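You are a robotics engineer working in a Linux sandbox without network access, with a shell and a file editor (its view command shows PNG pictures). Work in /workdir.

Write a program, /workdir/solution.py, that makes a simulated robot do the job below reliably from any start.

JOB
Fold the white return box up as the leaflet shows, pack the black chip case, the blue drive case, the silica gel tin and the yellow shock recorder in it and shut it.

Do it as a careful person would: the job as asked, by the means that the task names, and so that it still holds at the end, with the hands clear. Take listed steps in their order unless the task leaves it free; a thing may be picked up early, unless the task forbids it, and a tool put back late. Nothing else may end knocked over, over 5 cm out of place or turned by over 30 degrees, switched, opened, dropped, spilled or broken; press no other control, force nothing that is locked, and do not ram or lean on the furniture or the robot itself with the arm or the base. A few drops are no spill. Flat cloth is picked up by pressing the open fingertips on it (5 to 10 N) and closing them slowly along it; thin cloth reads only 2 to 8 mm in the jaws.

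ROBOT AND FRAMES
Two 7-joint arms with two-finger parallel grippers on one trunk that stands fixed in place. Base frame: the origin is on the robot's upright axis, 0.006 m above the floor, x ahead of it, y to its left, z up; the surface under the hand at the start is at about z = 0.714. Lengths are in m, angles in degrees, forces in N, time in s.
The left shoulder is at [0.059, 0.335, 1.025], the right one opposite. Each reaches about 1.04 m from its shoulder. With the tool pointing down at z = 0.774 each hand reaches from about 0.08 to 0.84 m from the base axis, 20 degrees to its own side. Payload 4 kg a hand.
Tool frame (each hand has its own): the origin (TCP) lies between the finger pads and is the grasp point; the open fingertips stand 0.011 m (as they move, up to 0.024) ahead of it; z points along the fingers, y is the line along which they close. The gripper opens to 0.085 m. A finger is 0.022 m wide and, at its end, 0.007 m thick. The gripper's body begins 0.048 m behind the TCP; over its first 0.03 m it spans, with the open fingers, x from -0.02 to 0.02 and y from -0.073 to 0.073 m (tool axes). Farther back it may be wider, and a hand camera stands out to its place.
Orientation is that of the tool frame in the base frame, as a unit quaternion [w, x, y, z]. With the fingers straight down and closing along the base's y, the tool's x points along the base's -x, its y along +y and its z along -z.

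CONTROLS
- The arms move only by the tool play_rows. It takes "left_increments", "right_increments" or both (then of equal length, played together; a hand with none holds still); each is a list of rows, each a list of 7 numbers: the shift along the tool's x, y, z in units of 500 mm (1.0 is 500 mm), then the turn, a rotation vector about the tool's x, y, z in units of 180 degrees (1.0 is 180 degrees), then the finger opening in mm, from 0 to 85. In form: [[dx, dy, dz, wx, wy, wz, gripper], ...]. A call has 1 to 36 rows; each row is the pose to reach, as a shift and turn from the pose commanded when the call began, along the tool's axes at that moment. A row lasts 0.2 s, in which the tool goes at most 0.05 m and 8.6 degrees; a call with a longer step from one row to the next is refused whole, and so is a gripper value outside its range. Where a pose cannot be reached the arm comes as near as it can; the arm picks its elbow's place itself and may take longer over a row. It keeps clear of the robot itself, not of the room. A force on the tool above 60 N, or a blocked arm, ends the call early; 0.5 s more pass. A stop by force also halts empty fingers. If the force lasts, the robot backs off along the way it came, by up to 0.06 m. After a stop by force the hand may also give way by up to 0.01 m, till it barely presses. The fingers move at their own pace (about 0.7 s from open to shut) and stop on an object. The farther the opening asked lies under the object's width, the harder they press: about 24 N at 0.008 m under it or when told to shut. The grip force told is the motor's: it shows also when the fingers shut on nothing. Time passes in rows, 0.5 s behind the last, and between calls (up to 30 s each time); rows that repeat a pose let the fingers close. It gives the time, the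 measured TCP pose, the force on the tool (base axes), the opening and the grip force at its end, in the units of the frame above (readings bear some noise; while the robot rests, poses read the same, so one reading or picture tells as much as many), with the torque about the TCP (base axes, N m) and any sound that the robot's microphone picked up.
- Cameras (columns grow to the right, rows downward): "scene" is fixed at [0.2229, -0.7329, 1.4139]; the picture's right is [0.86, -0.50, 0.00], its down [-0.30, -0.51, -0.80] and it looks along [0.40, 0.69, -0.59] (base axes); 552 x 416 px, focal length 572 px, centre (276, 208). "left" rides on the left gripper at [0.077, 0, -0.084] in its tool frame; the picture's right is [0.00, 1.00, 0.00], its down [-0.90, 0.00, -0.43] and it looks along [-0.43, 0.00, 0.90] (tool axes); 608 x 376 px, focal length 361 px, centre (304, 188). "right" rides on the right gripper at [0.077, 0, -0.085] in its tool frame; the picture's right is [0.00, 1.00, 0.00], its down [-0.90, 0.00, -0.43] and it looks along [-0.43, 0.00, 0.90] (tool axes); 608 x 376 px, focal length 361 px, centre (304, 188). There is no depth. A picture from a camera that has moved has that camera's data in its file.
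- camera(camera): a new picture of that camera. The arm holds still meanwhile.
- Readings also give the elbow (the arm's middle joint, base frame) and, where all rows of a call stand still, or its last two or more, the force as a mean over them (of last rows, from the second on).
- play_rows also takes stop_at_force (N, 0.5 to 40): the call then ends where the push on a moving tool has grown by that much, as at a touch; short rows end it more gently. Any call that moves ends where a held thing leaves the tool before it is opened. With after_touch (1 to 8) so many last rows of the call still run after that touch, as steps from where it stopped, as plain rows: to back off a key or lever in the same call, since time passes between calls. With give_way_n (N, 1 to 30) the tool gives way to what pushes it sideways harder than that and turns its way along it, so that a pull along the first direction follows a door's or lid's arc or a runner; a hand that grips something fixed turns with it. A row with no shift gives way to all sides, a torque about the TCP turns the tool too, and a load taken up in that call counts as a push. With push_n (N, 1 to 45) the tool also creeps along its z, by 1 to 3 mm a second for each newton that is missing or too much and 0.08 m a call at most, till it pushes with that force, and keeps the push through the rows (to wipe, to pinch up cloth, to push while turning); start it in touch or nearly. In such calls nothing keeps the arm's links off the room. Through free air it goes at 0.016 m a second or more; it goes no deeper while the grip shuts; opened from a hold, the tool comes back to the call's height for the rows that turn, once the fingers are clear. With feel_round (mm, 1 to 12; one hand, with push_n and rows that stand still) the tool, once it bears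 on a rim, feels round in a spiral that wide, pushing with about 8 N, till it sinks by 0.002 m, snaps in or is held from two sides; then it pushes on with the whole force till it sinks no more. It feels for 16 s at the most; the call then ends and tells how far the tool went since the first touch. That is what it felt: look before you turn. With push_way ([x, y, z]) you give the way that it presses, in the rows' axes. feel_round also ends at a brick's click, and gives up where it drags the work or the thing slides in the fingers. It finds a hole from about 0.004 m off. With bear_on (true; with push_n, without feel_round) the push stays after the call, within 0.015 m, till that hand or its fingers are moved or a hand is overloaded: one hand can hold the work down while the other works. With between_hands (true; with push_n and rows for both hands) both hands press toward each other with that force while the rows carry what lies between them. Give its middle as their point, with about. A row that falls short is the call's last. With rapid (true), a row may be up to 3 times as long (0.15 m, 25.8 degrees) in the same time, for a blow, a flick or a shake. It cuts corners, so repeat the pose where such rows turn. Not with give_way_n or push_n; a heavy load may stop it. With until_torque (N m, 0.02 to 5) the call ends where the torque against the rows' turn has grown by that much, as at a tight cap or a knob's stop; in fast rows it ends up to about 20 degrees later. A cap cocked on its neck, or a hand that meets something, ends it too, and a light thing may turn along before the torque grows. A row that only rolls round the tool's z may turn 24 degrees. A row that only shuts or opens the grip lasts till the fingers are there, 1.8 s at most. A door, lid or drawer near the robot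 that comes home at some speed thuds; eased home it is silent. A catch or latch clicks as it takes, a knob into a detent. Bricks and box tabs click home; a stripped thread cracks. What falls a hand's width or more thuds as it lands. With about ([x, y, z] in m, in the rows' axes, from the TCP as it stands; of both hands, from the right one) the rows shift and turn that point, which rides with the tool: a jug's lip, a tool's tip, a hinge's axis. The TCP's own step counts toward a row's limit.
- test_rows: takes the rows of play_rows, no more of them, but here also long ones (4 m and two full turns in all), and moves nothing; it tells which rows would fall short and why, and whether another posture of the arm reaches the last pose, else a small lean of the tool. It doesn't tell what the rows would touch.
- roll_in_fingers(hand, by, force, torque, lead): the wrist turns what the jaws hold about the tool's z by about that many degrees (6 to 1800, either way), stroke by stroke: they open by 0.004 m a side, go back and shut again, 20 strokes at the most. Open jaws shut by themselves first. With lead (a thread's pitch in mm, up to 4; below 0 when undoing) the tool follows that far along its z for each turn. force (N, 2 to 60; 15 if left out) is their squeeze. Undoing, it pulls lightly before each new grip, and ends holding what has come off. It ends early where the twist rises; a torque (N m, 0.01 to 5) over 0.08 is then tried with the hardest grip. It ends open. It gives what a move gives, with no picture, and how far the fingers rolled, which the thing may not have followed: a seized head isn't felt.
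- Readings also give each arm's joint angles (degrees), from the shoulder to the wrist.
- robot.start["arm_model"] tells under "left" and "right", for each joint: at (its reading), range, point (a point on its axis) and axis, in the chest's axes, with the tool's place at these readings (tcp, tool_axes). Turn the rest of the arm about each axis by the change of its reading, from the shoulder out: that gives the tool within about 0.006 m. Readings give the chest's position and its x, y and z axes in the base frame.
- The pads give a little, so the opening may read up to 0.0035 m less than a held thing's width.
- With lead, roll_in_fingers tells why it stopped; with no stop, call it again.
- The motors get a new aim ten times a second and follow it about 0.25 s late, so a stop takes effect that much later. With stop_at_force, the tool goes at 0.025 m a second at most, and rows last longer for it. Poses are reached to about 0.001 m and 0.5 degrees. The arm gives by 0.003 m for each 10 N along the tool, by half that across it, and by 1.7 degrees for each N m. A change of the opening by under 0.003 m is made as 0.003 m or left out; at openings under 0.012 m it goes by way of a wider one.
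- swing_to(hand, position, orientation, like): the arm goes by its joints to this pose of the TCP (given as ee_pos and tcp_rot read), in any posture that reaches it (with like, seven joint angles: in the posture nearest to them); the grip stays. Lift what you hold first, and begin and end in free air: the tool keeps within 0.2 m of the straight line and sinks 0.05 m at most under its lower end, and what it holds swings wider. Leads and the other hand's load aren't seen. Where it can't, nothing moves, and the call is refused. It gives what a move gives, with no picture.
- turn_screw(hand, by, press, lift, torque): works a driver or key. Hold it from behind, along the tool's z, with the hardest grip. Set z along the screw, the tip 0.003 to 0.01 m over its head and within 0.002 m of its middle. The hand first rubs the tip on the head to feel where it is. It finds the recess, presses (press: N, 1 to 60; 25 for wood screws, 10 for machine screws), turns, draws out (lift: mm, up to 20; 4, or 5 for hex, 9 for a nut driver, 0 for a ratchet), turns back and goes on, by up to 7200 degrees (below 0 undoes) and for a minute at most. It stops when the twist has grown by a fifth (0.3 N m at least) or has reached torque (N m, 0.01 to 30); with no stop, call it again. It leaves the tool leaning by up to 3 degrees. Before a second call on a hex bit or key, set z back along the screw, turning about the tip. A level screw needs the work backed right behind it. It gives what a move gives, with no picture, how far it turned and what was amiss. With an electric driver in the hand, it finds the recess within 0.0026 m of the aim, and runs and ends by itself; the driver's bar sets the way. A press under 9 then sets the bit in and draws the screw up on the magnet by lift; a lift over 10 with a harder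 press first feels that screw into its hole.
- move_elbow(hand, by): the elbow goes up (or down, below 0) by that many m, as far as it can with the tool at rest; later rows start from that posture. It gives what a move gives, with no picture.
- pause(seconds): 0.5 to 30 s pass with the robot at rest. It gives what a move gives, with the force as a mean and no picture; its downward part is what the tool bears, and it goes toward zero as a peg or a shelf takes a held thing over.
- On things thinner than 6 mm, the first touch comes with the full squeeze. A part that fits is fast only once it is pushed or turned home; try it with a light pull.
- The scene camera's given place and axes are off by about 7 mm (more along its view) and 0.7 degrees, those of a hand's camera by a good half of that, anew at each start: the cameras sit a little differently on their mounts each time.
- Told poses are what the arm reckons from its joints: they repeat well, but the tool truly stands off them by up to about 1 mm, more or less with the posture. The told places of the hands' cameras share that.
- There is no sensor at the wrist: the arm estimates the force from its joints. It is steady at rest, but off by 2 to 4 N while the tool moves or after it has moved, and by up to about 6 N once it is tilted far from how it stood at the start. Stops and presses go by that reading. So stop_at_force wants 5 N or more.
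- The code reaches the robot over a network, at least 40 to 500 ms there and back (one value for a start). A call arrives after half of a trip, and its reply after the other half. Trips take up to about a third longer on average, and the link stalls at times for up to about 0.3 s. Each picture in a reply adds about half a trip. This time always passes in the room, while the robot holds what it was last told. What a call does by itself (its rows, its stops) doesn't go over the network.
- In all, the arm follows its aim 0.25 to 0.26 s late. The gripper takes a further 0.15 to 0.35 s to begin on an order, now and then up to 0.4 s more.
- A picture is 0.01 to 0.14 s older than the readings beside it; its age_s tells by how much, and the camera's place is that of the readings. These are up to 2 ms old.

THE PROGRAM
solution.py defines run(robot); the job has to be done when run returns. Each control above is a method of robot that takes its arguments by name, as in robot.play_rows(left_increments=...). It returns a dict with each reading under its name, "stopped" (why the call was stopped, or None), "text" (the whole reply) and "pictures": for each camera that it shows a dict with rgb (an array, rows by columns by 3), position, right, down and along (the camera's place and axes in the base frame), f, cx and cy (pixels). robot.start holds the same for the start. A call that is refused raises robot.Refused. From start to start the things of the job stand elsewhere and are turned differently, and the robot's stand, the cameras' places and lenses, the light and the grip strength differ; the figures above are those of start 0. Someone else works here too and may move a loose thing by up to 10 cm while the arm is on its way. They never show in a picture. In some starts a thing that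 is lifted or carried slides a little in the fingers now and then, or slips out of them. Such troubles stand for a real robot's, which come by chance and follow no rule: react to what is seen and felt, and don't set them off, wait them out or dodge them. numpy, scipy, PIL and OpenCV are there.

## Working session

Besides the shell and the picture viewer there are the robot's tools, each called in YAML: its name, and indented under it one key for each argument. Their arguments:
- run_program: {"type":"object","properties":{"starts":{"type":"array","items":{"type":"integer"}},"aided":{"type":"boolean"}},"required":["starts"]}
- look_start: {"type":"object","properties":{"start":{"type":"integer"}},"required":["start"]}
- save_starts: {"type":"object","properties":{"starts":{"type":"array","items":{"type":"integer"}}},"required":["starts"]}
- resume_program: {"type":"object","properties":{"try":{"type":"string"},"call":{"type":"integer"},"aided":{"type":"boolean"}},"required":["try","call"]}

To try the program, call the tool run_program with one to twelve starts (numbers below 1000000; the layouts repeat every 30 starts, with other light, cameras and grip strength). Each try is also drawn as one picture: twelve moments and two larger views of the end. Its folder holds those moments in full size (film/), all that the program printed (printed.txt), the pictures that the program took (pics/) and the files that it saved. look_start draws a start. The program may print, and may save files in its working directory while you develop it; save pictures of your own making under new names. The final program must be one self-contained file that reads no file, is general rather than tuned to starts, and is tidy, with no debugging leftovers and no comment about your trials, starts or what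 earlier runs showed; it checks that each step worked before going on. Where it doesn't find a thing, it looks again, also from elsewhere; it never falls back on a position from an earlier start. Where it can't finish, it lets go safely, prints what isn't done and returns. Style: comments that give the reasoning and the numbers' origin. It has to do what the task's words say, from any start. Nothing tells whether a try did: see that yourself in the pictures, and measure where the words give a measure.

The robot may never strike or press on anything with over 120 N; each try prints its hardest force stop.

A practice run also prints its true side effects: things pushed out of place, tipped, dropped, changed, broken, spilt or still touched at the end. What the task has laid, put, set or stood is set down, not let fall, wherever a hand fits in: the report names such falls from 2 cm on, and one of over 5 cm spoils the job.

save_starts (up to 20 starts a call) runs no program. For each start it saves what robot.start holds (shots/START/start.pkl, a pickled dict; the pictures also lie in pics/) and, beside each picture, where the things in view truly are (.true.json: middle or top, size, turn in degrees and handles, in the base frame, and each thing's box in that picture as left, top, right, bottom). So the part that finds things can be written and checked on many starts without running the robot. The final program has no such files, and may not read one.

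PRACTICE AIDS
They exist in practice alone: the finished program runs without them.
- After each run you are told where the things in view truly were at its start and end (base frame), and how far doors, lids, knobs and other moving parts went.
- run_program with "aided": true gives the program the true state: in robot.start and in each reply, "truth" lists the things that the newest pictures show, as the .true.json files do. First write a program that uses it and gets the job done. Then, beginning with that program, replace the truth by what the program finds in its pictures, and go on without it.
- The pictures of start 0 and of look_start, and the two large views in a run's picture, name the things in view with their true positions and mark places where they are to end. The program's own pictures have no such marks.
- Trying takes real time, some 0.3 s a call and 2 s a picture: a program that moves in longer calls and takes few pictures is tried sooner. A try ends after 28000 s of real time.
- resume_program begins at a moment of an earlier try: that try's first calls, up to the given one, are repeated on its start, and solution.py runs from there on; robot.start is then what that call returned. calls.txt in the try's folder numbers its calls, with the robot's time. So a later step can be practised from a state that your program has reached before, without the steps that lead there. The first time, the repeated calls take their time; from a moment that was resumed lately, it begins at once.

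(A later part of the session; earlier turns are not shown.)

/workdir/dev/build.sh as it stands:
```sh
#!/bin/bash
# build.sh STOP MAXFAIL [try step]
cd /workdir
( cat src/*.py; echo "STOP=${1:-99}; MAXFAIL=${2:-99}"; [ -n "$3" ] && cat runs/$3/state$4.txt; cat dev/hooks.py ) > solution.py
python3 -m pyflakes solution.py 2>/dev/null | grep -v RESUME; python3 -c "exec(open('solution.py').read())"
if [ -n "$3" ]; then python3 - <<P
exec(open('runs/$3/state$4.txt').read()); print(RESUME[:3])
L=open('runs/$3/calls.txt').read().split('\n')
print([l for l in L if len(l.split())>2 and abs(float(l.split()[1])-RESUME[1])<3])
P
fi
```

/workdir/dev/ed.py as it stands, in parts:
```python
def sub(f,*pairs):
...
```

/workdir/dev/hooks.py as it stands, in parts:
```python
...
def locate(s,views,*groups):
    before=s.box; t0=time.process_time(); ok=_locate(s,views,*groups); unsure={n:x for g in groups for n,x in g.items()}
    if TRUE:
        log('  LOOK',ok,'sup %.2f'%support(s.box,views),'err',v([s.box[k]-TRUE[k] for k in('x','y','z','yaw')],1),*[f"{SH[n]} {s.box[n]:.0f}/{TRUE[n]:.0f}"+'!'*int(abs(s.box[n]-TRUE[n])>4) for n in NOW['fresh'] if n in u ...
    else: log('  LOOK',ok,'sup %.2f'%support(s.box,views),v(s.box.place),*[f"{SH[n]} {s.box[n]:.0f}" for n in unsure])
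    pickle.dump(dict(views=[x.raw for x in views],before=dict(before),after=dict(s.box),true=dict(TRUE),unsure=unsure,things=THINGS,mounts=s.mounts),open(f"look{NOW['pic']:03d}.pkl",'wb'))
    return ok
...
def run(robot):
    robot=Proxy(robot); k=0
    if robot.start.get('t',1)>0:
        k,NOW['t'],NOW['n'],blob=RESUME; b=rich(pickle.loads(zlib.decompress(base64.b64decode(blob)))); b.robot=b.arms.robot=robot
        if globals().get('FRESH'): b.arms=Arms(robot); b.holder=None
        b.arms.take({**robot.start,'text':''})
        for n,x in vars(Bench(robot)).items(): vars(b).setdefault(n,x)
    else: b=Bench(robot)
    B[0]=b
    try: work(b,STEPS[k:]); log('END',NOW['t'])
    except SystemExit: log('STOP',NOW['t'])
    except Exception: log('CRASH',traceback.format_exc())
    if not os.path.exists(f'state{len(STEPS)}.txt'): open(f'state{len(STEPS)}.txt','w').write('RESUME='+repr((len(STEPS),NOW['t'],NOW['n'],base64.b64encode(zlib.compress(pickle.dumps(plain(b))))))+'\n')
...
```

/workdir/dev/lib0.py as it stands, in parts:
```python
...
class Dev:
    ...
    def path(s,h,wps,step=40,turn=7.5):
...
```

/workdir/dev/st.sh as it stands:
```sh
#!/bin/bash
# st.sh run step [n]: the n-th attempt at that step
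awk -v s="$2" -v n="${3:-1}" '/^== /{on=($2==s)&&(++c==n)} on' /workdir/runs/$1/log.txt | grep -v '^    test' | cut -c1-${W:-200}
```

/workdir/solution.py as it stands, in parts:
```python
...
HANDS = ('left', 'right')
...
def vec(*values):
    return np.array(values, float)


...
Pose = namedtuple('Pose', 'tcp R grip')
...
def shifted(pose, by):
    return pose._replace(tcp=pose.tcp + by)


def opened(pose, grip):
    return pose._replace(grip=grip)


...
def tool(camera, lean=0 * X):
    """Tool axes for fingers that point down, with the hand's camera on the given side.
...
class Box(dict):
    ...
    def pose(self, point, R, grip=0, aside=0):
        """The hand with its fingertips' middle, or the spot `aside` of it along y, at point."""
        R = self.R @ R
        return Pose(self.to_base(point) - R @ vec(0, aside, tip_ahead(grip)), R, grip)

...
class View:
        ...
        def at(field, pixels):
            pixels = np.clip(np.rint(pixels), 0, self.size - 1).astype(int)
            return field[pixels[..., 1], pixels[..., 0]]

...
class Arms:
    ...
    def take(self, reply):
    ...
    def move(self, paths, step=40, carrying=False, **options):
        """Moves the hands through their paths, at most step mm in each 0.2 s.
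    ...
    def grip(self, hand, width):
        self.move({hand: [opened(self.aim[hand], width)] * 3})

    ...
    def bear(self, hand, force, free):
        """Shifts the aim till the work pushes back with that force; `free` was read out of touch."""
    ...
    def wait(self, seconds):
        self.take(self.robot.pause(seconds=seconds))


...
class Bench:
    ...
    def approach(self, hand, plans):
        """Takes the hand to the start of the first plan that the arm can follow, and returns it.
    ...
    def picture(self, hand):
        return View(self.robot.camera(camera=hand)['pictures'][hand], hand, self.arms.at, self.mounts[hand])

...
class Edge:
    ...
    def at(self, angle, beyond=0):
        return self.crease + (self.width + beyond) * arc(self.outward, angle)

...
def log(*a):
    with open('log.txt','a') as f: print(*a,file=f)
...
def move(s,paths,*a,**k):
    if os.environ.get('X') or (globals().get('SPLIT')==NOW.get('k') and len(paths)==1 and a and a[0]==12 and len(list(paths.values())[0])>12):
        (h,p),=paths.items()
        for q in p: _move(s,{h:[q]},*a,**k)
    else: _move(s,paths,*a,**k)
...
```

```bash
cd /workdir && python3 - <<'E'
p='dev/hooks.py'; s=open(p).read()
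old="""        b.arms.take({**robot.start,'text':''})
"""
new="""        was=dict(b.arms.at); b.arms.take({**robot.start,'text':''})
        if globals().get('RELOOK'):
            for h in HANDS: b.arms.aim[h]=Pose(b.arms.at[h].tcp+b.arms.aim[h].tcp-was[h].tcp,b.arms.at[h].R,b.arms.aim[h].grip)
            B[0]=b; b.locate([b.picture('right')],{'front wall': (0, 96), 'inner wall': (-10, 100)})
"""
assert old in s; open(p,'w').write(s.replace(old,new))
E
dev/build.sh 7 1 071_start127 6 >/dev/null; echo "RELOOK=1" >> solution.py
```

```text
(no output)
```

resume_program:
  try: "070_start127"
  call: 147
  aided: true

```text
start 127: the program ran to its end; ended at 512 s after 99 calls; force stops 1, the hardest at 73 N; side effects: rb box is still touched; rb box inner is still touched; picture: runs/072_start127/film.png
truly, at the start (base frame, m): white return box middle [0.472, -0.026, 0.713], turned -88.0 degrees; black chip case middle [0.285, -0.227, 0.72], turned 82.0 degrees; white return box inside top [0.474, -0.026, 0.714], turned -88.0 degrees; blue drive case middle [0.394, -0.236, 0.72], turned -150.0 degrees; silica gel tin middle [0.53, -0.228, 0.72], turned -90.0 degrees; yellow shock recorder middle [0.636, -0.23, 0.72], turned 154.0 degrees; folded blue t-shirt middle [0.446, -0.462, 0.741], turned -92.0 degrees; white return box front wall middle [0.36, -0.03, 0.713], turned to -0.0 degrees (shut 90.0, open 0.0); white return box wall top middle [0.331, -0.031, 0.713], turned to -0.0 degrees (shut 90.0, open 0.0); white return box inner wall middle [0.302, -0.032, 0.713], turned to -0.0 degrees (shut 90.0, open 0.0); folded blue t-shirt middle [0.464, -0.458, 0.721], turned -95.0 degrees; white return box left front ear middle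 [0.355, 0.097, 0.713], turned to -0.0 degrees (shut 90.0, open 0.0); white return box left side middle [0.467, 0.101, 0.713], turned to 0.0 degrees (shut 90.0, open 0.0); white return box right front ear middle [0.364, -0.157, 0.713], turned to -0.0 degrees (shut 90.0, open 0.0); white return box right side middle [0.476, -0.153, 0.713], turned to 0.0 degrees (shut 90.0, open 0.0); return box leaflet middle [0.807, -0.439, 0.844], turned -96.0 degrees
truly, at the end (base frame, m): white return box middle [0.483, -0.02, 0.713], turned -87.0 degrees; black chip case middle [0.285, -0.227, 0.72], turned 82.0 degrees; white return box inside top [0.484, -0.02, 0.714], turned -87.0 degrees; blue drive case middle [0.394, -0.236, 0.72], turned -150.0 degrees; silica gel tin middle [0.53, -0.228, 0.72], turned -90.0 degrees; yellow shock recorder middle [0.636, -0.23, 0.72], turned 154.0 degrees; white return box right front ear middle [0.405, -0.097, 0.738], turned to 92.2 degrees (shut 90.0, open 0.0); white return box left back ear middle [0.559, 0.057, 0.738], turned to 94.3 degrees (shut 90.0, open 0.0); white return box wall top middle [0.393, -0.026, 0.766], turned to 59.3 degrees (shut 90.0, open 0.0); white return box inner wall middle [0.419, -0.024, 0.757], turned to 61.7 degrees (shut 90.0, open 0.0); white return box front wall middle [0.393, -0.026, 0.739], turned to 83.6 degrees (shut 90.0, open 0.0); white return box back wall middle [0.595, -0.014, 0.713], turned to 0.0 degrees (shut 90.0, open 0.0); white return box left side middle [0.477, 0.08, 0.739], turned to 91.5 degrees (shut 90.0, open 0.0); white return box right back ear middle [0.567, -0.088, 0.738], turned to 95.0 degrees (shut 90.0, open 0.0); white return box right side middle [0.488, -0.121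, 0.739], turned to 91.5 degrees (shut 90.0, open 0.0); white return box left front ear middle [0.397, 0.046, 0.738], turned to 92.4 degrees (shut 90.0, open 0.0)
truly, parts that move: white return box front wall turns from 90 (shut) to 0 (open) degrees: -0 at the start, -0 to 90.5 on the way, 83.6 at the end; white return box wall top turns from 90 (shut) to 0 (open) degrees: -0 at the start, -1.6 to 74 on the way, 59.3 at the end; white return box inner wall turns from 90 (shut) to 0 (open) degrees: -0 at the start, -0 to 110.8 on the way, 61.7 at the end; white return box left front ear turns from 90 (shut) to 0 (open) degrees: -0 at the start, -73.5 to 156.9 on the way, 92.4 at the end; white return box left side turns from 90 (shut) to 0 (open) degrees: 0 at the start, 0 to 159.3 on the way, 91.5 at the end; white return box right front ear turns from 90 (shut) to 0 (open) degrees: -0 at the start, -71.9 to 156.6 on the way, 92.2 at the end; white return box right side turns from 90 (shut) to 0 (open) degrees: 0 at the start, 0 to 158.8 on the way, 91.5 at the end; white return box right back ear turns from 90 (shut) to 0 (open) degrees: 0 at the start, -71.8 to 162.7 on the way, 95 at the end
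Trouble: the tabs have not clicked
```

```bash
cd /workdir && d=$(ls -t runs | head -1); echo $d; cat runs/$d/log.txt | sed 's/ L\[[^]]*\]c[-0-9]*//'
```

```text
072_start127
  312s pic1 right x=464 y=-24 yaw=2 LBE=95 LS=92 RBE=95 RS=92 LFE=92 FW=51 RFE=92 IW=16 
  LOOK True sup 0.90 err [-0.5 1.2 -0.0 0.1] IW 26/16! WT 6/1! FW 41/51! 3.9s
== 6 locking the front wall t=311.9
    test right: row 6 (row 6: joint 4; short by 0.026 m and 262.0 degrees; another posture of the arm reaches [-56 61 -74 125 20 23 78]
  352s r[-179 -45 109] F[1 -0 -0] g0.0  | [51.0 1.4 15.6] tab[-142.2 94.4]
  359s r[-55 -45 33] F[4 -1 5] g0.0 LFE=90 FW=87 RFE=90 WT=72 IW=74  | [86.6 72.1 73.7] tab[-51.6 14.2]
  362s l[38 12 14] F[1 0 0] g0.0 x=461  | [86.5 72.4 72.3] tab[-50.8 14.8]
  366s l[-23 251 224] F[-0 -1 0] g0.0 x=457 IW=70  | [86.1 72.2 69.9] tab[-49.1 16.6]
  372s l[-76 56 74] F[0 -1 0] g85 x=453 IW=68  | [85.6 71.5 67.7] tab[-47.4 18.8]
  374s l[-75 55 22] F[-1 -1 2] g85  | [85.6 71.4 67.4] tab[-47.2 19.1]
  379s l[-80 54 17] F[3 1 5] g14 x=466 y=-21 FW=89 IW=100  | [89.2 72.4 100.2] tab[-73.2 3.7]
  381s l[-81 54 16] F[1 1 7] g9.2 WT=70 IW=111  | [90.0 69.5 110.6] tab[-80.0 3.5]
  385s r[-83 -55 99] F[-0 -1 -1] g0.0  | [90.0 69.4 110.7] tab[-80.0 3.5]
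  386s r[-84 -55 65] F[-1 -0 0] g0.0  | [90.0 69.3 110.7] tab[-80.0 3.5]
  387s r[-83 -55 56] F[-3 -2 12] g0.0  | [90.0 69.3 110.8] tab[-80.0 3.5]
  389s l[-81 54 16] F[2 1 6] g9.2  | [90.0 69.3 110.8] tab[-80.0 3.5]
  391s l[-81 54 16] F[2 -0 1] g10.8 IW=108  | [89.8 69.5 108.3] tab[-78.0 3.5]
  392s r[-83 -55 56] F[-8 -5 39] g0.0  | [89.8 69.8 108.1] tab[-78.1 3.5]
  393s r[-83 -54 56] F[-4 -1 41] g0.0  | [89.8 69.8 108.1] tab[-78.1 3.5]
  395s l[-81 54 16] F[2 -0 1] g10.8  | [89.8 69.8 108.1] tab[-78.1 3.5]
  396s l[-81 54 16] F[2 -0 0] g10.4  | [89.9 69.6 109.0] tab[-78.7 3.5]
  398s l[-81 54 16] F[1 -0 1] g11.2  | [89.8 69.9 108.7] tab[-78.7 3.4]
  399s r[-84 -55 56] F[2 5 18] g0.0  | [89.8 69.8 108.7] tab[-78.6 3.5]
  400s r[-84 -55 56] F[1 -1 17] g0.0  | [89.8 69.7 108.7] tab[-78.5 3.5]
  401s l[-81 54 16] F[-1 -0 1] g9.2 IW=111  | [90.0 69.5 110.6] tab[-80.0 3.5]
  403s l[-80 54 17] F[3 0 2] g15 WT=74 IW=98  | [89.1 73.8 97.6] tab[-72.1 3.8]
  404s r[-85 -55 55] F[-6 -2 40] g0.0  | [89.1 73.9 97.5] tab[-72.1 3.7]
  405s r[-85 -55 55] F[-2 -2 40] g0.0  | [89.1 73.9 97.5] tab[-72.1 3.7]
  406s l[-80 54 17] F[3 -2 3] g15  | [89.1 73.5 98.3] tab[-72.5 3.7]
  408s l[-81 54 17] F[3 -2 2] g15  | [89.2 73.3 98.7] tab[-72.7 3.7]
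  409s l[-81 54 17] F[3 -2 3] g15  | [89.2 73.3 98.8] tab[-72.7 3.7]
  410s r[-85 -55 55] F[3 4 17] g0.0 IW=99  | [89.2 73.0 99.2] tab[-72.8 3.7]
  411s r[-85 -55 55] F[2 -1 17] g0.0  | [89.2 72.9 99.3] tab[-72.8 3.7]
  413s l[-82 54 16] F[1 -1 5] g9.2 WT=70 IW=110  | [90.0 69.7 110.4] tab[-80.0 3.4]
  414s l[-81 54 16] F[0 -1 1] g13 IW=109  | [89.8 69.7 108.8] tab[-78.6 3.5]
  415s r[-84 -55 55] F[-3 -2 29] g0.0  | [89.8 69.8 108.6] tab[-78.5 3.5]
  417s l[-82 54 16] F[-0 -1 1] g10.4  | [89.8 69.6 108.7] tab[-78.4 3.5]
  418s l[-82 54 16] F[-2 -0 1] g9.2  | [90.0 70.1 110.0] tab[-80.0 3.4]
  419s l[-81 54 16] F[-1 0 1] g11.5  | [89.8 69.7 108.9] tab[-78.7 3.5]
  420s r[-84 -55 56] F[1 2 16] g0.0  | [89.8 69.7 108.8] tab[-78.6 3.5]
  422s l[-82 55 16] F[-2 -1 1] g9.2 IW=110  | [90.0 69.6 110.5] tab[-80.0 3.4]
  424s l[-80 54 16] F[1 -0 2] g15 WT=73 IW=99  | [89.2 73.2 98.7] tab[-72.6 3.7]
  425s r[-85 -55 55] F[-7 -5 44] g0.0  | [89.2 73.1 98.9] tab[-72.7 3.7]
  426s r[-85 -55 55] F[-3 -1 47] g0.0  | [89.2 73.1 99.0] tab[-72.8 3.7]
  428s l[-81 54 16] F[1 -0 3] g15  | [89.2 72.9 99.4] tab[-72.9 3.7]
  429s l[-81 54 16] F[1 -0 3] g14  | [89.2 72.7 99.8] tab[-73.1 3.7]
  430s l[-81 54 16] F[2 -1 4] g14  | [89.2 72.7 99.9] tab[-73.2 3.7]
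  432s r[-85 -55 56] F[4 4 19] g0.0 IW=100  | [89.2 72.4 100.3] tab[-73.3 3.7]
  432s r[-85 -55 56] F[2 1 17] g0.0  | [89.3 72.3 100.4] tab[-73.3 3.7]
  434s l[-82 55 16] F[-2 -1 2] g9.2 WT=70 IW=110  | [90.0 69.7 110.4] tab[-80.0 3.4]
  436s l[-80 55 16] F[2 0 1] g15 WT=73 IW=99  | [89.2 72.9 99.2] tab[-72.8 3.7]
  437s r[-85 -55 55] F[-9 -4 47] g0.0  | [89.2 73.2 98.9] tab[-72.7 3.7]
  438s r[-85 -55 55] F[-3 -2 46] g0.0  | [89.2 73.2 98.8] tab[-72.7 3.7]
  440s l[-80 54 16] F[3 1 1] g15  | [89.2 73.1 99.1] tab[-72.8 3.7]
  441s l[-80 54 16] F[3 1 1] g15  | [89.2 72.9 99.5] tab[-73.0 3.7]
  442s l[-80 54 16] F[3 1 1] g14  | [89.2 72.9 99.6] tab[-73.1 3.7]
  444s r[-87 -56 55] F[3 2 18] g0.0 x=463  | [89.2 72.5 99.9] tab[-73.0 3.7]
  444s r[-87 -56 56] F[1 1 18] g0.0  | [89.2 72.5 100.0] tab[-73.1 3.7]
  446s l[-83 54 16] F[-3 -2 2] g9.2 y=-23 WT=70 IW=110  | [90.0 69.6 110.4] tab[-79.9 3.4]
  448s l[-80 55 16] F[3 3 4] g16 WT=74 IW=97  | [89.1 74.0 97.2] tab[-71.9 3.8]
  449s r[-87 -56 55] F[-4 -2 32] g0.0  | [89.1 74.0 97.3] tab[-72.0 3.7]
  450s l[-81 55 16] F[4 3 3] g14 WT=72 IW=101  | [89.4 71.8 101.4] tab[-73.8 3.7]
  452s l[-81 55 16] F[4 3 3] g14  | [89.4 71.6 101.9] tab[-74.0 3.7]
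  453s l[-81 55 16] F[3 1 4] g14  | [89.4 71.5 102.0] tab[-74.1 3.7]
  454s l[-82 54 17] F[1 1 1] g33  | [89.4 72.0 101.4] tab[-73.9 3.6]
  455s r[-86 -56 55] F[-3 -2 42] g0.0  | [89.3 72.3 100.9] tab[-73.8 3.6]
  456s r[-86 -56 55] F[-3 -2 48] g0.0  | [89.3 72.7 100.5] tab[-73.7 3.6]
  458s l[-83 71 83] F[0 1 -0] g33 IW=100  | [89.2 73.0 99.8] tab[-73.4 3.6]
  460s r[-83 -55 100] F[-1 -1 -1] g0.0 x=482 y=-21 FW=52 WT=43 IW=66  | [52.1 42.6 65.6] tab[-68.8 66.1]
FAILED lock_front the tabs have not clicked
  462s l[-82 70 83] F[1 1 0] g33 r[-84 -56 101] F[-0 -0 -2] g0.0 L[-0 -6]c-0  | [52.1 42.6 65.6] tab[-68.8 66.1]
  463s l[-82 82 142] F[-0 -1 1] g33  | [52.1 42.6 65.6] tab[-68.8 66.1]
    test left: row 6, 7, 8 (row 6: joint 6, 7; short by 0.003 m and 26.0 degrees; another posture of the arm  [31 23 -3 115 -15 36 -113]
    test left: row 6, 7, 8 (row 6: joint 6, 7; short by 0.005 m and 38.0 degrees; another posture of the arm  [31 23 -3 115 -15 36 -113]
    test left: row 6, 7, 8 (row 6: joint 6, 7; short by 0.001 m and 13.0 degrees; another posture of the arm  [31 23 -3 115 -15 36 -113]
    test left: row 6, 7, 8 (row 6: joint 6, 7; short by 0.003 m and 36.0 degrees; another posture of the arm  [31 23 -3 115 -15 36 -113]
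    test left: row 6, 7, 8 (row 6: joint 6, 7; short by 0.005 m and 47.0 degrees; another posture of the arm  [31 23 -3 115 -15 36 -113]
    test left: row 6, 7, 8 (row 6: joint 6, 7; short by 0.002 m and 26.0 degrees; another posture of the arm  [31 23 -3 115 -15 36 -113]
  465s l[-82 82 144] F[0 -0 0] g33  | [52.1 42.6 65.6] tab[-68.8 66.1]
  475s  | [52.1 42.6 65.6] tab[-68.8 66.1]
  477s l[-35 253 218] F[1 -2 0] g33  | [52.1 42.6 65.6] tab[-68.8 66.1]
  481s r[-53 -251 218] F[-1 -1 0] g0.0  | [52.1 42.6 65.6] tab[-68.8 66.1] stale:FW
== 6 locking the front wall t=480.9
  483s r[-54 -127 171] F[2 -3 -2] g85  | [52.1 42.6 65.6] tab[-68.8 66.1]
  483s pic2 right  | [52.1 42.6 65.6] tab[-68.8 66.1]
  LOOK True sup 0.89 err [-0.1 1.9 -0.0 0.0] IW 78/66! FW 52/52 4.1s
  PARTS
  492s r[-76 -253 230] F[1 -1 -1] g85  | [52.1 42.6 65.6] tab[-68.8 66.1] stale:FW
  496s l[40 11 20] F[2 -2 1] g0.0  | [52.1 42.6 65.6] tab[-68.8 66.1]
  498s l[41 10 7] F[-3 2 17] g0.0  | [52.1 42.6 65.5] tab[-68.8 66.2]
  499s l[41 10 7] F[3 1 26] g0.0  | [52.1 42.6 65.5] tab[-68.8 66.2]
  500s l[41 10 7] F[6 1 34] g0.0  | [52.1 42.6 65.5] tab[-68.8 66.2]
  500s l[41 10 7] F[9 -2 34] g0.0  | [52.1 42.6 65.5] tab[-68.8 66.2]
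  507s r[-148 -54 73] F[-1 -2 -1] g0.0  | [52.1 42.6 65.5] tab[-68.8 66.2]
  512s l[41 11 8] F[-1 1 5] g0.0 r[-80 -56 59] F[-0 -3 7] g0.0 L[-13 -12]c-87 LFE=93 FW=84 RFE=92 WT=59 IW=62  | [83.6 59.3 61.5] tab[-39.7 35.1] stopped in row 23 (right hand): the force on the tool passed its limit at 73 N (the readings are from after the stop); the commanded pose is now the measured one
FAILED lock_front stopped in row 23 (right hand): the force on the tool passed its limit at 73 N (the readings are from after the stop); the commanded pose is now the measured one
STOP 511.8
```

```bash
cd /workdir && awk '$2>370 && $2<392' runs/072_start127/calls.txt; grep -l "click" runs/06*/log.txt | while read f; do echo -n "$f: "; awk '/locking the front/{n=0;on=1} on&&/ l\[-8/{n++} on&&/click/{print n, $0; exit}' $f | sed 's/ L\[[^]]*\]c[-0-9]*//' | cut -c1-110; done
```

```text
157 372.1 s play_rows
158 373.9 s play_rows
159 379.3 s play_rows
160 380.9 s play_rows
161 380.9 s test_rows
162 384.7 s play_rows
163 385.8 s play_rows
164 387.4 s play_rows
165 388.6 s play_rows
166 390.7 s play_rows
runs/061_start0/log.txt: 1   636s l[-83 55 13] F[-1 -1 0] g14 IW=98 WT=81  heard: click, click stops so far: 1, the hardest at 60 N
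runs/063_start0/log.txt: 20 FAILED lock_front the tabs have not clicked
runs/064_start0/log.txt: 3   486s l[-83 55 13] F[0 -1 1] g13 IW=95 WT=84  heard: click, click
runs/065_start1/log.txt: 1   377s r[-82 -55 54] F[-5 -4 33] g0.0 FW=91 WT=88 IW=92  heard: click, click
runs/065_start10/log.txt: 20 FAILED lock_front the tabs have not clicked
runs/065_start3/log.txt: 7   373s l[-83 55 17] F[-0 0 0] g11.2 WT=88 IW=92  heard: click, click
runs/065_start4/log.txt: 3   378s r[-82 -55 54] F[-6 -4 29] g0.0 WT=88 IW=92  heard: click, click
runs/065_start5/log.txt: 3   366s r[-82 -55 54] F[-6 1 30] g0.0 IW=92 WT=88  heard: click, click
runs/065_start6/log.txt: 7   456s r[-83 -55 53] F[2 -3 42] g0.0 WT=90 IW=89  heard: click, click
runs/065_start8/log.txt: 3   374s l[-80 55 19] F[-0 1 -0] g13 WT=80 IW=99  heard: click, click
runs/066_start11/log.txt: 7   402s l[-82 55 17] F[-0 -1 -1] g10.9 WT=89 IW=91  heard: click, click
runs/066_start13/log.txt: 5   407s l[-84 55 17] F[-1 -2 -0] g9.6 IW=97 WT=83  heard: click, click
runs/066_start14/log.txt: 3   430s r[-81 -55 55] F[-1 -7 30] g0.0 WT=87 IW=93  heard: click, click
runs/066_start15/log.txt: 4   423s r[-82 -54 54] F[-6 3 35] g0.0 IW=90 WT=89  heard: click, click
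runs/066_start16/log.txt: 33   485s r[-82 -56 54] F[-2 -1 40] g0.0 WT=88 IW=91  heard: click, click
runs/066_start17/log.txt: 15   410s r[-83 -56 54] F[-2 2 25] g0.0 WT=84 IW=95  heard: click, click
runs/066_start18/log.txt: 7   373s r[-83 -55 54] F[5 4 17] g0.0 tilt=2 BW=-2 WT=88 IW=92  heard: click, click
runs/066_start19/log.txt: 9   503s l[-82 54 17] F[0 0 -1] g13 WT=80 IW=99  heard: click, click
runs/066_start20/log.txt: 5   464s l[-83 55 14] F[2 -2 -0] g9.7 WT=86 IW=95  heard: click, click
runs/066_start21/log.txt: 10   376s l[-83 55 12] F[0 1 1] g13 WT=80 IW=99  heard: click, click
runs/068_start11/log.txt: 7   478s l[-84 55 14] F[0 0 -1] g10.9 WT=88 IW=91  heard: click, click
runs/068_start20/log.txt: 4   674s l[-82 55 13] F[2 -1 -0] g10.8 WT=80 IW=99  heard: click, click
runs/068_start22/log.txt: 4   651s r[-82 -55 54] F[-7 -1 32] g0.0 WT=88 IW=92  heard: click, click
runs/069_start0/log.txt: 33   450s r[-84 -55 54] F[3 1 40] g0.0 WT=89 IW=90  heard: click, click
runs/069_start24/log.txt: 10   546s r[-82 -56 54] F[-3 3 35] g0.0 BW=-0 IW=92 WT=88  heard: click, click
runs/069_start27/log.txt: 4   517s l[-83 54 17] F[2 1 2] g10.6 WT=80 IW=99  heard: click, click
runs/069_start28/log.txt: 9   409s l[-82 55 15] F[1 1 -1] g13 WT=80 IW=98  heard: click, click
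runs/069_start29/log.txt: 4   419s l[-83 55 18] F[-0 -0 -1] g10.4 IW=99 WT=80  heard: click, click
runs/069_start44/log.txt: 4   401s l[-81 56 16] F[2 -1 -2] g10.5 WT=80 IW=99  heard: click, click
```

```bash
cd /workdir && cat > dev/xp.sh <<'E'
#!/bin/bash
# xp.sh try step  (experiment body on stdin)
cd /workdir; dev/build.sh $(( $2 + 1 )) 0 $1 $2 >/dev/null; echo "FRESH=1" >> solution.py
cat >> solution.py <<'P'
def top(bench,x=-83,y=-55,leans=(0,-8,8),cams=(X,-X,-Y)):
    arms=bench.arms; arms.aim['left']=opened(arms.aim['left'],0)
    above, on_top = bench.approach('right', (
        [[bench.box.pose(vec(x, y, z), tool(camera, vec(lean, -6, 0))) for z in (100, 57)]]
        for lean in leans for camera in cams))[0]
    arms.move({'right': [shifted(on_top, 8 * Z)]}, 20)
    free = arms.force['right']
    arms.move({'right': [shifted(on_top, -6 * Z)]}, 3)
    return free
P
cat >> solution.py
echo "STEPS[$2]=('xp',xp)" >> solution.py
E
chmod +x dev/xp.sh; cat > dev/last.sh <<'E'
cd /workdir; d=$(ls -t runs | head -1); echo $d; cat runs/$d/log.txt | sed 's/ L\[[^]]*\]c[-0-9]*//'
E
chmod +x dev/last.sh
dev/xp.sh 072_start127 6 <<'E'
def xp(bench):
    a=bench.arms; free=top(bench)
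    for f in (30,40,48,55): a.bear('right',f*Z,free)
    for g in (7,11,14,30): a.grip('left',g)
    a.wait(2)
E
```

```text
(no output)
```

resume_program:
  try: "072_start127"
  call: 160
  aided: true

```text
start 127: the program ran to its end; ended at 401 s after 15 calls; force stops 0; side effects: rb box roll is still touched; picture: runs/073_start127/film.png
truly, at the start (base frame, m): white return box middle [0.472, -0.026, 0.713], turned -88.0 degrees; black chip case middle [0.285, -0.227, 0.72], turned 82.0 degrees; white return box inside top [0.474, -0.026, 0.714], turned -88.0 degrees; blue drive case middle [0.394, -0.236, 0.72], turned -150.0 degrees; silica gel tin middle [0.53, -0.228, 0.72], turned -90.0 degrees; yellow shock recorder middle [0.636, -0.23, 0.72], turned 154.0 degrees; folded blue t-shirt middle [0.446, -0.462, 0.741], turned -92.0 degrees; white return box front wall middle [0.36, -0.03, 0.713], turned to -0.0 degrees (shut 90.0, open 0.0); white return box wall top middle [0.331, -0.031, 0.713], turned to -0.0 degrees (shut 90.0, open 0.0); white return box inner wall middle [0.302, -0.032, 0.713], turned to -0.0 degrees (shut 90.0, open 0.0); folded blue t-shirt middle [0.464, -0.458, 0.721], turned -95.0 degrees; white return box left front ear middle [0.355, 0.097, 0.713], turned to -0.0 degrees (shut 90.0, open 0.0); white return box left side middle [0.467, 0.101, 0.713], turned to 0.0 degrees (shut 90.0, open 0.0); white return box right front ear middle [0.364, -0.157, 0.713], turned to -0.0 degrees (shut 90.0, open 0.0); white return box right side middle [0.476, -0.153, 0.713], turned to 0.0 degrees (shut 90.0, open 0.0); return box leaflet middle [0.807, -0.439, 0.844], turned -96.0 degrees
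truly, at the end (base frame, m): white return box middle [0.466, -0.021, 0.713], turned -87.0 degrees; black chip case middle [0.285, -0.227, 0.72], turned 82.0 degrees; white return box inside top [0.468, -0.021, 0.715], turned -87.0 degrees; blue drive case middle [0.394, -0.236, 0.72], turned -150.0 degrees; silica gel tin middle [0.53, -0.228, 0.72], turned -90.0 degrees; yellow shock recorder middle [0.636, -0.23, 0.72], turned 154.0 degrees; white return box left front ear middle [0.38, 0.047, 0.738], turned to 89.8 degrees (shut 90.0, open 0.0); white return box right front ear middle [0.386, -0.096, 0.738], turned to 89.8 degrees (shut 90.0, open 0.0); white return box front wall middle [0.38, -0.025, 0.739], turned to 90.3 degrees (shut 90.0, open 0.0); white return box inner wall middle [0.387, -0.024, 0.738], turned to 86.1 degrees (shut 90.0, open 0.0); white return box wall top middle [0.383, -0.024, 0.764], turned to 93.0 degrees (shut 90.0, open 0.0); white return box left side middle [0.462, 0.08, 0.739], turned to 91.5 degrees (shut 90.0, open 0.0); white return box right side middle [0.471, -0.121, 0.739], turned to 91.5 degrees (shut 90.0, open 0.0); white return box left back ear middle [0.544, 0.055, 0.738], turned to 94.4 degrees (shut 90.0, open 0.0); white return box right back ear middle [0.55, -0.089, 0.738], turned to 95.0 degrees (shut 90.0, open 0.0); white return box back wall middle [0.578, -0.016, 0.713], turned to -0.1 degrees (shut 90.0, open 0.0)
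truly, parts that move: white return box front wall turns from 90 (shut) to 0 (open) degrees: -0 at the start, -0 to 90.3 on the way, 90.3 at the end; white return box wall top turns from 90 (shut) to 0 (open) degrees: -0 at the start, -0 to 93 on the way, 93 at the end; white return box inner wall turns from 90 (shut) to 0 (open) degrees: -0 at the start, -0 to 110.8 on the way, 86.1 at the end; white return box left front ear turns from 90 (shut) to 0 (open) degrees: -0 at the start, -0 to 91.7 on the way, 89.8 at the end; white return box left side turns from 90 (shut) to 0 (open) degrees: 0 at the start, 0 to 91.9 on the way, 91.5 at the end; white return box right front ear turns from 90 (shut) to 0 (open) degrees: -0 at the start, -0 to 91.5 on the way, 89.8 at the end; white return box right side turns from 90 (shut) to 0 (open) degrees: 0 at the start, 0 to 91.9 on the way, 91.5 at the end; white return box left back ear turns from 90 (shut) to 0 (open) degrees: 94.7 at the start, 94.4 to 94.7 on the way, 94.4 at the end
```

```bash
/workdir/dev/last.sh
```

```text
073_start127
== 6 xp t=311.9
  385s r[-83 -55 100] F[-0 1 -0] g0.0 x=466 y=-21 yaw=3 LFE=90 RFE=90 IW=111 FW=90 WT=69 RS=92 LS=92 RBE=95 LBE=94  | [90.0 69.4 110.7] tab[-80.0 3.5]
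  386s r[-84 -56 65] F[-1 0 1] g0.0  | [90.0 69.3 110.7] tab[-80.0 3.5]
  388s r[-83 -55 56] F[-3 -1 12] g0.0  | [90.0 69.3 110.8] tab[-80.0 3.5]
  388s r[-83 -55 56] F[-5 -3 27] g0.0  | [90.0 69.5 110.5] tab[-79.9 3.5]
  389s r[-83 -55 56] F[-3 -2 30] g0.0  | [90.0 69.8 110.2] tab[-79.9 3.4]
  390s r[-83 -55 55] F[-2 -0 38] g0.0  | [90.0 70.3 109.8] tab[-80.0 3.4]
  391s r[-83 -55 55] F[-4 -1 46] g0.0  | [89.9 70.8 109.4] tab[-80.1 3.3]
  392s r[-83 -55 54] F[-3 -1 50] g0.0 IW=95 WT=86  | [90.0 85.6 95.0] tab[-80.1 1.5] heard: click, click
  393s r[-83 -55 54] F[-2 -1 56] g0.0  | [90.0 86.6 93.9] tab[-80.0 1.4]
  394s l[-81 54 14] F[3 -2 1] g9.5 IW=89 WT=91  | [89.9 91.1 89.4] tab[-79.9 0.9]
  396s l[-82 55 13] F[3 1 0] g11.2 IW=88 WT=93  | [90.1 92.9 87.6] tab[-80.0 0.6]
  397s l[-83 55 14] F[1 1 0] g14  | [90.3 93.0 86.3] tab[-78.9 0.6]
  399s l[-83 55 14] F[1 1 1] g30  | [90.3 93.0 86.1] tab[-78.7 0.6]
  401s  | [90.3 93.0 86.1] tab[-78.7 0.6]
STOP 401.2
```

```bash
cd /workdir && dev/xp.sh 072_start127 6 <<'E'
def xp(bench):
    a=bench.arms; free=top(bench)
    for f in (35,): a.bear('right',f*Z,free)
    for k in range(4): a.move({'left':[shifted(a.aim['left'],-3*Z)]},3)
    if a.clicks<2:
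        for f in (41,47,53): a.bear('right',f*Z,free)
E
```

```text
(no output)
```

resume_program:
  try: "072_start127"
  call: 160
  aided: true

```text
start 127: the program ran to its end; ended at 394 s after 10 calls; force stops 0; side effects: rb box front is still touched; rb box roll is still touched; rb box inner is still touched; picture: runs/074_start127/film.png
truly, at the start (base frame, m): white return box middle [0.472, -0.026, 0.713], turned -88.0 degrees; black chip case middle [0.285, -0.227, 0.72], turned 82.0 degrees; white return box inside top [0.474, -0.026, 0.714], turned -88.0 degrees; blue drive case middle [0.394, -0.236, 0.72], turned -150.0 degrees; silica gel tin middle [0.53, -0.228, 0.72], turned -90.0 degrees; yellow shock recorder middle [0.636, -0.23, 0.72], turned 154.0 degrees; folded blue t-shirt middle [0.446, -0.462, 0.741], turned -92.0 degrees; white return box front wall middle [0.36, -0.03, 0.713], turned to -0.0 degrees (shut 90.0, open 0.0); white return box wall top middle [0.331, -0.031, 0.713], turned to -0.0 degrees (shut 90.0, open 0.0); white return box inner wall middle [0.302, -0.032, 0.713], turned to -0.0 degrees (shut 90.0, open 0.0); folded blue t-shirt middle [0.464, -0.458, 0.721], turned -95.0 degrees; white return box left front ear middle [0.355, 0.097, 0.713], turned to -0.0 degrees (shut 90.0, open 0.0); white return box left side middle [0.467, 0.101, 0.713], turned to 0.0 degrees (shut 90.0, open 0.0); white return box right front ear middle [0.364, -0.157, 0.713], turned to -0.0 degrees (shut 90.0, open 0.0); white return box right side middle [0.476, -0.153, 0.713], turned to 0.0 degrees (shut 90.0, open 0.0); return box leaflet middle [0.807, -0.439, 0.844], turned -96.0 degrees
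truly, at the end (base frame, m): white return box middle [0.466, -0.021, 0.713], turned -87.0 degrees; black chip case middle [0.285, -0.227, 0.72], turned 82.0 degrees; white return box inside top [0.468, -0.021, 0.715], turned -87.0 degrees; blue drive case middle [0.394, -0.236, 0.72], turned -150.0 degrees; silica gel tin middle [0.53, -0.228, 0.72], turned -90.0 degrees; yellow shock recorder middle [0.636, -0.23, 0.72], turned 154.0 degrees; white return box left front ear middle [0.38, 0.047, 0.738], turned to 89.6 degrees (shut 90.0, open 0.0); white return box right front ear middle [0.386, -0.096, 0.738], turned to 89.6 degrees (shut 90.0, open 0.0); white return box inner wall middle [0.386, -0.025, 0.739], turned to 91.4 degrees (shut 90.0, open 0.0); white return box front wall middle [0.38, -0.025, 0.739], turned to 89.8 degrees (shut 90.0, open 0.0); white return box wall top middle [0.383, -0.025, 0.764], turned to 89.2 degrees (shut 90.0, open 0.0); white return box left side middle [0.462, 0.08, 0.739], turned to 91.5 degrees (shut 90.0, open 0.0); white return box right side middle [0.471, -0.122, 0.739], turned to 91.5 degrees (shut 90.0, open 0.0); white return box left back ear middle [0.544, 0.055, 0.738], turned to 94.4 degrees (shut 90.0, open 0.0); white return box right back ear middle [0.55, -0.09, 0.738], turned to 95.0 degrees (shut 90.0, open 0.0); white return box back wall middle [0.578, -0.016, 0.713], turned to -0.1 degrees (shut 90.0, open 0.0)
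truly, parts that move: white return box front wall turns from 90 (shut) to 0 (open) degrees: -0 at the start, -0 to 90 on the way, 89.8 at the end; white return box wall top turns from 90 (shut) to 0 (open) degrees: -0 at the start, -0 to 89.2 on the way, 89.2 at the end; white return box inner wall turns from 90 (shut) to 0 (open) degrees: -0 at the start, -0 to 110.8 on the way, 91.4 at the end; white return box left front ear turns from 90 (shut) to 0 (open) degrees: -0 at the start, -0 to 89.6 on the way, 89.6 at the end; white return box left side turns from 90 (shut) to 0 (open) degrees: 0 at the start, 0 to 91.6 on the way, 91.5 at the end; white return box right front ear turns from 90 (shut) to 0 (open) degrees: -0 at the start, -0 to 89.6 on the way, 89.6 at the end; white return box right side turns from 90 (shut) to 0 (open) degrees: 0 at the start, 0 to 91.6 on the way, 91.5 at the end; white return box right back ear turns from 90 (shut) to 0 (open) degrees: 95 at the start, 95 to 95 on the way, 95 at the end
```

```bash
/workdir/dev/last.sh; cd /workdir; for r in 066_start16 069_start0 065_start10; do echo $r; dev/st.sh $r 6 | sed 's/ L\[[^]]*\]c[-0-9]*//' | sed -n 7,36p; done
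```

```text
074_start127
== 6 xp t=311.9
  385s r[-83 -55 100] F[-1 0 -0] g0.0 x=466 y=-21 yaw=3 LFE=90 IW=111 FW=90 WT=69 RS=92 LS=92 RBE=95  | [90.0 69.4 110.7] tab[-80.0 3.5]
  386s r[-83 -55 64] F[-1 0 0] g0.0  | [90.0 69.3 110.7] tab[-80.0 3.5]
  388s r[-83 -55 56] F[-3 -1 12] g0.0  | [90.0 69.2 110.8] tab[-80.0 3.5]
  389s r[-83 -55 56] F[-6 -3 31] g0.0  | [90.0 69.5 110.5] tab[-79.9 3.5]
  390s r[-83 -55 56] F[-3 -1 33] g0.0  | [90.0 69.8 110.3] tab[-80.0 3.4]
  391s l[-81 54 16] F[0 0 10] g9.2  | [90.0 70.2 109.9] tab[-80.0 3.4]
  392s l[-81 54 16] F[-1 2 17] g9.2  | [89.9 70.7 109.4] tab[-80.0 3.3]
  393s l[-81 54 14] F[-1 2 20] g9.5 IW=94 WT=86  | [89.9 86.2 94.3] tab[-80.0 1.5] heard: click, click
  394s l[-81 54 13] F[-2 5 25] g9.5 IW=92 WT=89  | [89.8 89.1 91.5] tab[-80.0 1.1]
STOP 393.6
066_start16
  306s l[39 9 7] F[1 7 30] g0.0 
  307s l[39 10 7] F[3 4 34] g0.0 
  308s l[39 10 7] F[5 2 35] g0.0 
  311s r[-53 -128 170] F[0 2 -1] g85 
  311s pic14 right 
  LOOK True sup 0.94 err [-0.5 0.9 -0.2 0.2] FW 0/-0 4.5s
  320s r[-184 60 12] F[-2 0 1] g30 
  328s r[-185 60 15] F[-3 -1 -0] g30 x=489 y=62 IW=6 
  331s r[-169 61 4] F[-14 -1 12] g33 
  336s r[-49 59 89] F[-3 0 3] g31 FW=90 WT=11 IW=15 
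  345s 
  348s r[-140 60 117] F[-1 0 2] g30 FW=51 WT=5 IW=9 
  352s r[-53 -129 169] F[-0 -1 -0] g85 x=487 
  352s pic15 right 
  LOOK True sup 0.92 err [-0.4 0.5 -0.2 -0.0] IW 16/9! FW 47/51! 4.6s
069_start0
  285s l[40 11 7] F[1 2 32] g0.0 
  286s l[40 11 7] F[4 2 34] g0.0 
  286s l[40 11 7] F[5 0 37] g0.0 
  289s r[-53 -128 171] F[1 -1 1] g85 
  289s pic14 right 
  LOOK True sup 0.96 err [-0.9 0.3 -0.3 -0.3] FW 0/0 4.5s
  PARTS
  299s r[-185 -0 12] F[-0 -0 0] g30 
  306s r[-185 1 16] F[1 -0 0] g30 x=488 IW=16 
  310s r[-171 1 4] F[-14 -0 10] g34 WT=-2 IW=12 
  314s r[-49 -1 91] F[-1 1 1] g31 FW=88 WT=8 IW=29 
  323s FW=90 IW=28 
  325s r[-140 -0 118] F[0 0 -0] g30 FW=50 WT=1 IW=17 
  328s r[-54 -129 171] F[3 -2 0] g85 
  328s pic15 right 
  LOOK True sup 0.88 err [-0.8 0.5 -0.3 -0.1] FW 44/50! IW 22/17! WT 7/1! 4.7s
  PARTS
065_start10
  278s l[40 10 7] F[2 -0 27] g0.0 
  279s l[40 10 7] F[5 0 32] g0.0 
  280s l[39 10 7] F[6 -1 36] g0.0 
  283s r[-53 -129 171] F[-0 -1 -2] g85 
  283s pic14 right 
  LOOK True sup 0.97 err [0.7 0.7 -0.0 0.2] FW 0/0 3.8s
  290s r[-186 1 12] F[-1 -0 -1] g30 
  298s r[-184 -0 16] F[1 0 -2] g30 WT=7 IW=15 
  301s r[-175 -0 2] F[-16 -3 2] g33 WT=0 IW=6 
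  303s l[41 10 8] F[-0 -2 3] g0.0 r[-160 -0 17] F[-2 -2 -3] g30 L[-10 -0]c90 x=526 FW=5 WT=10 IW=19  stopped in row 3 (right hand): the held thing left the tool; the commanded pose is now
  305s l[41 10 7] F[7 -1 37] g0.0 
  310s r[-49 1 91] F[-2 -2 3] g30 FW=86 WT=15 IW=24 
  318s 
  321s r[-141 1 119] F[1 -0 -1] g30 FW=48 WT=7 IW=15 
  324s r[-54 -127 172] F[-0 -1 -1] g85 
  324s pic15 right 
  LOOK True sup 0.93 err [0.4 0.7 -0.0 0.3] IW 15/15 FW 48/48 4.2s
```

```bash
cd /workdir; for r in 066_start16 069_start0 065_start10; do echo $r; dev/st.sh $r 7 | sed 's/ L\[[^]]*\]c[-0-9]*//' | grep -v test | sed -n 8,28p; done; for f in runs/06[5-9]*/log.txt; do awk '/locking the front/{on=1} on&&/ l\[-8/{n++; if(n==2){for(i=1;i<=NF;i++) if($i~/^g/) printf "%s ", $i; exit}}' $f; done
```

```text
066_start16
  389s l[-82 55 15] F[2 2 6] g14 x=486 y=65 FW=89 IW=103 
  391s l[-83 55 15] F[1 2 3] g9.2 WT=69 IW=111 
  395s r[-83 -55 100] F[-2 1 -0] g0.0 
  396s r[-83 -55 65] F[-1 -0 0] g0.0 
  398s r[-82 -55 56] F[-3 -1 11] g0.0 
  400s l[-83 55 15] F[1 2 3] g9.2 
  402s l[-83 55 15] F[1 2 -1] g11.1 IW=108 
  404s r[-82 -55 56] F[-9 -4 36] g0.0 
  405s r[-82 -55 56] F[-4 -2 39] g0.0 
  406s r[-82 -55 56] F[-3 -2 42] g0.0 
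  408s l[-83 55 15] F[2 2 -1] g10.7 
  410s l[-83 55 15] F[1 2 -1] g10.7 
  411s l[-83 55 15] F[1 1 -1] g11.1 
  413s r[-83 -55 56] F[3 2 22] g0.0 
  414s r[-83 -55 56] F[2 1 18] g0.0 
  416s l[-83 55 15] F[-1 0 -1] g9.2 IW=111 
  417s l[-83 55 15] F[1 2 -0] g14 IW=106 
  419s r[-83 -56 56] F[-6 -3 38] g0.0 
  420s r[-83 -56 56] F[-4 -1 40] g0.0 
  422s l[-83 55 15] F[2 1 -0] g12 
  423s l[-83 55 15] F[2 0 -0] g10.7 IW=108 
069_start0
  364s l[-81 55 16] F[1 1 6] g14 x=487 y=147 FW=89 IW=102 
  365s l[-83 55 15] F[-1 1 5] g9.2 WT=70 IW=110 
  369s r[-82 -55 101] F[2 1 0] g0.0 
  370s r[-84 -54 64] F[1 0 1] g0.0 
  372s r[-83 -55 56] F[-2 -1 12] g0.0 
  372s r[-83 -55 56] F[-1 -0 13] g0.0 
  374s l[-83 55 15] F[-0 1 5] g9.2 
  376s l[-82 55 16] F[-0 0 -0] g11.6 IW=107 
  377s r[-84 -55 56] F[-6 -4 34] g0.0 
  378s r[-84 -55 56] F[-2 0 38] g0.0 
  379s r[-84 -55 56] F[-1 -0 42] g0.0 
  380s l[-82 55 16] F[0 0 -0] g11.2 
  382s l[-82 55 16] F[1 0 -0] g11.2 
  383s l[-83 55 16] F[1 0 1] g11.2 
  385s r[-85 -55 56] F[5 2 23] g0.0 
  385s r[-84 -55 56] F[3 1 20] g0.0 
  387s l[-83 55 15] F[-1 0 1] g9.2 IW=110 
  389s l[-83 55 15] F[-1 1 0] g13 IW=109 
  390s r[-84 -55 56] F[-4 -3 37] g0.0 
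  391s r[-84 -55 56] F[-0 0 38] g0.0 
  392s r[-84 -55 56] F[0 -0 42] g0.0 
065_start10
  359s l[-68 56 22] F[0 -1 0] g39 r[-58 -55 30] F[-0 -1 -1] g0.0 L[0 -12]c-90 y=133 yaw=-16 IW=74  stopped in row 15 (left hand): the held thing left the tool; the commanded pose is now th
  361s r[-59 -56 31] F[1 -2 -2] g0.0 
  364s l[-80 55 17] F[4 -0 8] g14 x=526 y=139 yaw=-11 FW=89 IW=100 
  365s l[-81 55 17] F[1 -0 8] g9.1 IW=110 
  369s r[-84 -56 100] F[0 -1 -1] g0.0 
  370s r[-83 -56 65] F[0 -1 -0] g0.0 
  372s r[-83 -54 56] F[-1 -2 10] g0.0 
  373s r[-83 -54 56] F[-1 -2 12] g0.0 
  375s l[-81 55 17] F[3 0 0] g14 IW=106 
  376s r[-83 -54 56] F[-4 -8 30] g0.0 
  377s r[-83 -54 56] F[-2 -5 35] g0.0 
  378s r[-83 -55 55] F[-0 -3 38] g0.0 
  380s l[-80 56 17] F[2 1 -1] g12 
  381s l[-81 56 17] F[2 1 -1] g11.9 
  383s l[-81 55 17] F[2 -3 0] g11.9 
  384s r[-84 -55 56] F[4 5 21] g0.0 
  385s r[-84 -55 56] F[2 1 20] g0.0 
  386s r[-84 -55 56] F[1 -0 18] g0.0 
  387s l[-81 55 17] F[1 -4 2] g11.9 
  388s r[-84 -54 56] F[-4 -8 37] g0.0 
  389s r[-84 -54 55] F[0 -2 38] g0.0 
g9.6 g9.1 g13 g9.2 g9.2 g9.2 g9.3 g9.7 g9.3 g9.2 g9.2 g9.2 g11.5 g9.1 g9.3 g16 g12 g9.4 g9.7 g9.6 g9.2 g11.5 g9.2 g9.2 g9.1 g9.2 
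```

```bash
cd /workdir && cat dev/ed.py; cat > tmp/e1.py <<'E'
import sys; sys.path.insert(0,'dev')
from ed import sub
sub('f_tray',
"""    The slots are barely wider than the tabs, which stand over them when the left
    jaws are about 10 mm apart.  The right fingers bear on the wall's top while
    the jaws stay there or pass there, with forces to suit soft and stiff card.
""",
"""    The slots are barely wider than the tabs, which stand over them while the left
    jaws are 9 to 11 mm apart.  Stiff card takes some 55 N, too near one hand's
    limit, so the right fingers bear on the wall's top and the left jaws drag the
    leaf down with another 25 N.  If the tabs miss, the jaws ease off and draw them up anew.
""",
"""    for width, force in ((10, 44), (13, 42), (13, 28), (10.6, 49), (13, 49), (13, 35)):
""",
"""    for width, force in ((0, 42), (10, 44), (13, 28), (13, 42), (0, 49), (13, 35)):
""",
"""        for grip in (7, 0, 11):
            arms.grip('left', grip)
        if arms.clicks >= 2:
""",
"""        arms.grip('left', 0)
        arms.move({'left': [shifted(arms.aim['left'], -13 * Z)] * 3 + [arms.aim['left']]}, 3)
        for grip in (7, 11):
            arms.grip('left', grip)
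        if arms.clicks >= 2:
""",
"np.interp(d, [15, 45], [102, 126])", "np.interp(d, [15, 27, 45], [88, 100, 126])")
E
python3 tmp/e1.py; dev/build.sh 7 2 072_start127 6 > /dev/null; echo FRESH=1 >> solution.py; awk '$2>475 && $2<484' runs/072_start127/calls.txt
```

```text
def sub(f,*pairs):
    p='/workdir/'+(f if '/' in f else 'src/'+f)+'.py'; s=open(p).read()
    for a,b in zip(pairs[::2],pairs[1::2]):
        if isinstance(a,tuple):
            i=s.find(a[0]); j=s.find(a[1],i+1) if a[1] else len(s)
            if i<0 or j<0: print('MISSING',f,a); continue
            s=s[:i]+b+s[j:]
        elif s.count(a)!=1: print('COUNT',f,s.count(a),repr(a[:80]))
        else: s=s.replace(a,b)
    open(p,'w').write(s)
228 475.4 s swing_to
229 475.5 s test_rows
230 476.8 s play_rows
231 476.9 s test_rows
232 480.9 s play_rows
233 481.0 s test_rows
234 483.2 s play_rows
235 483.3 s camera
```

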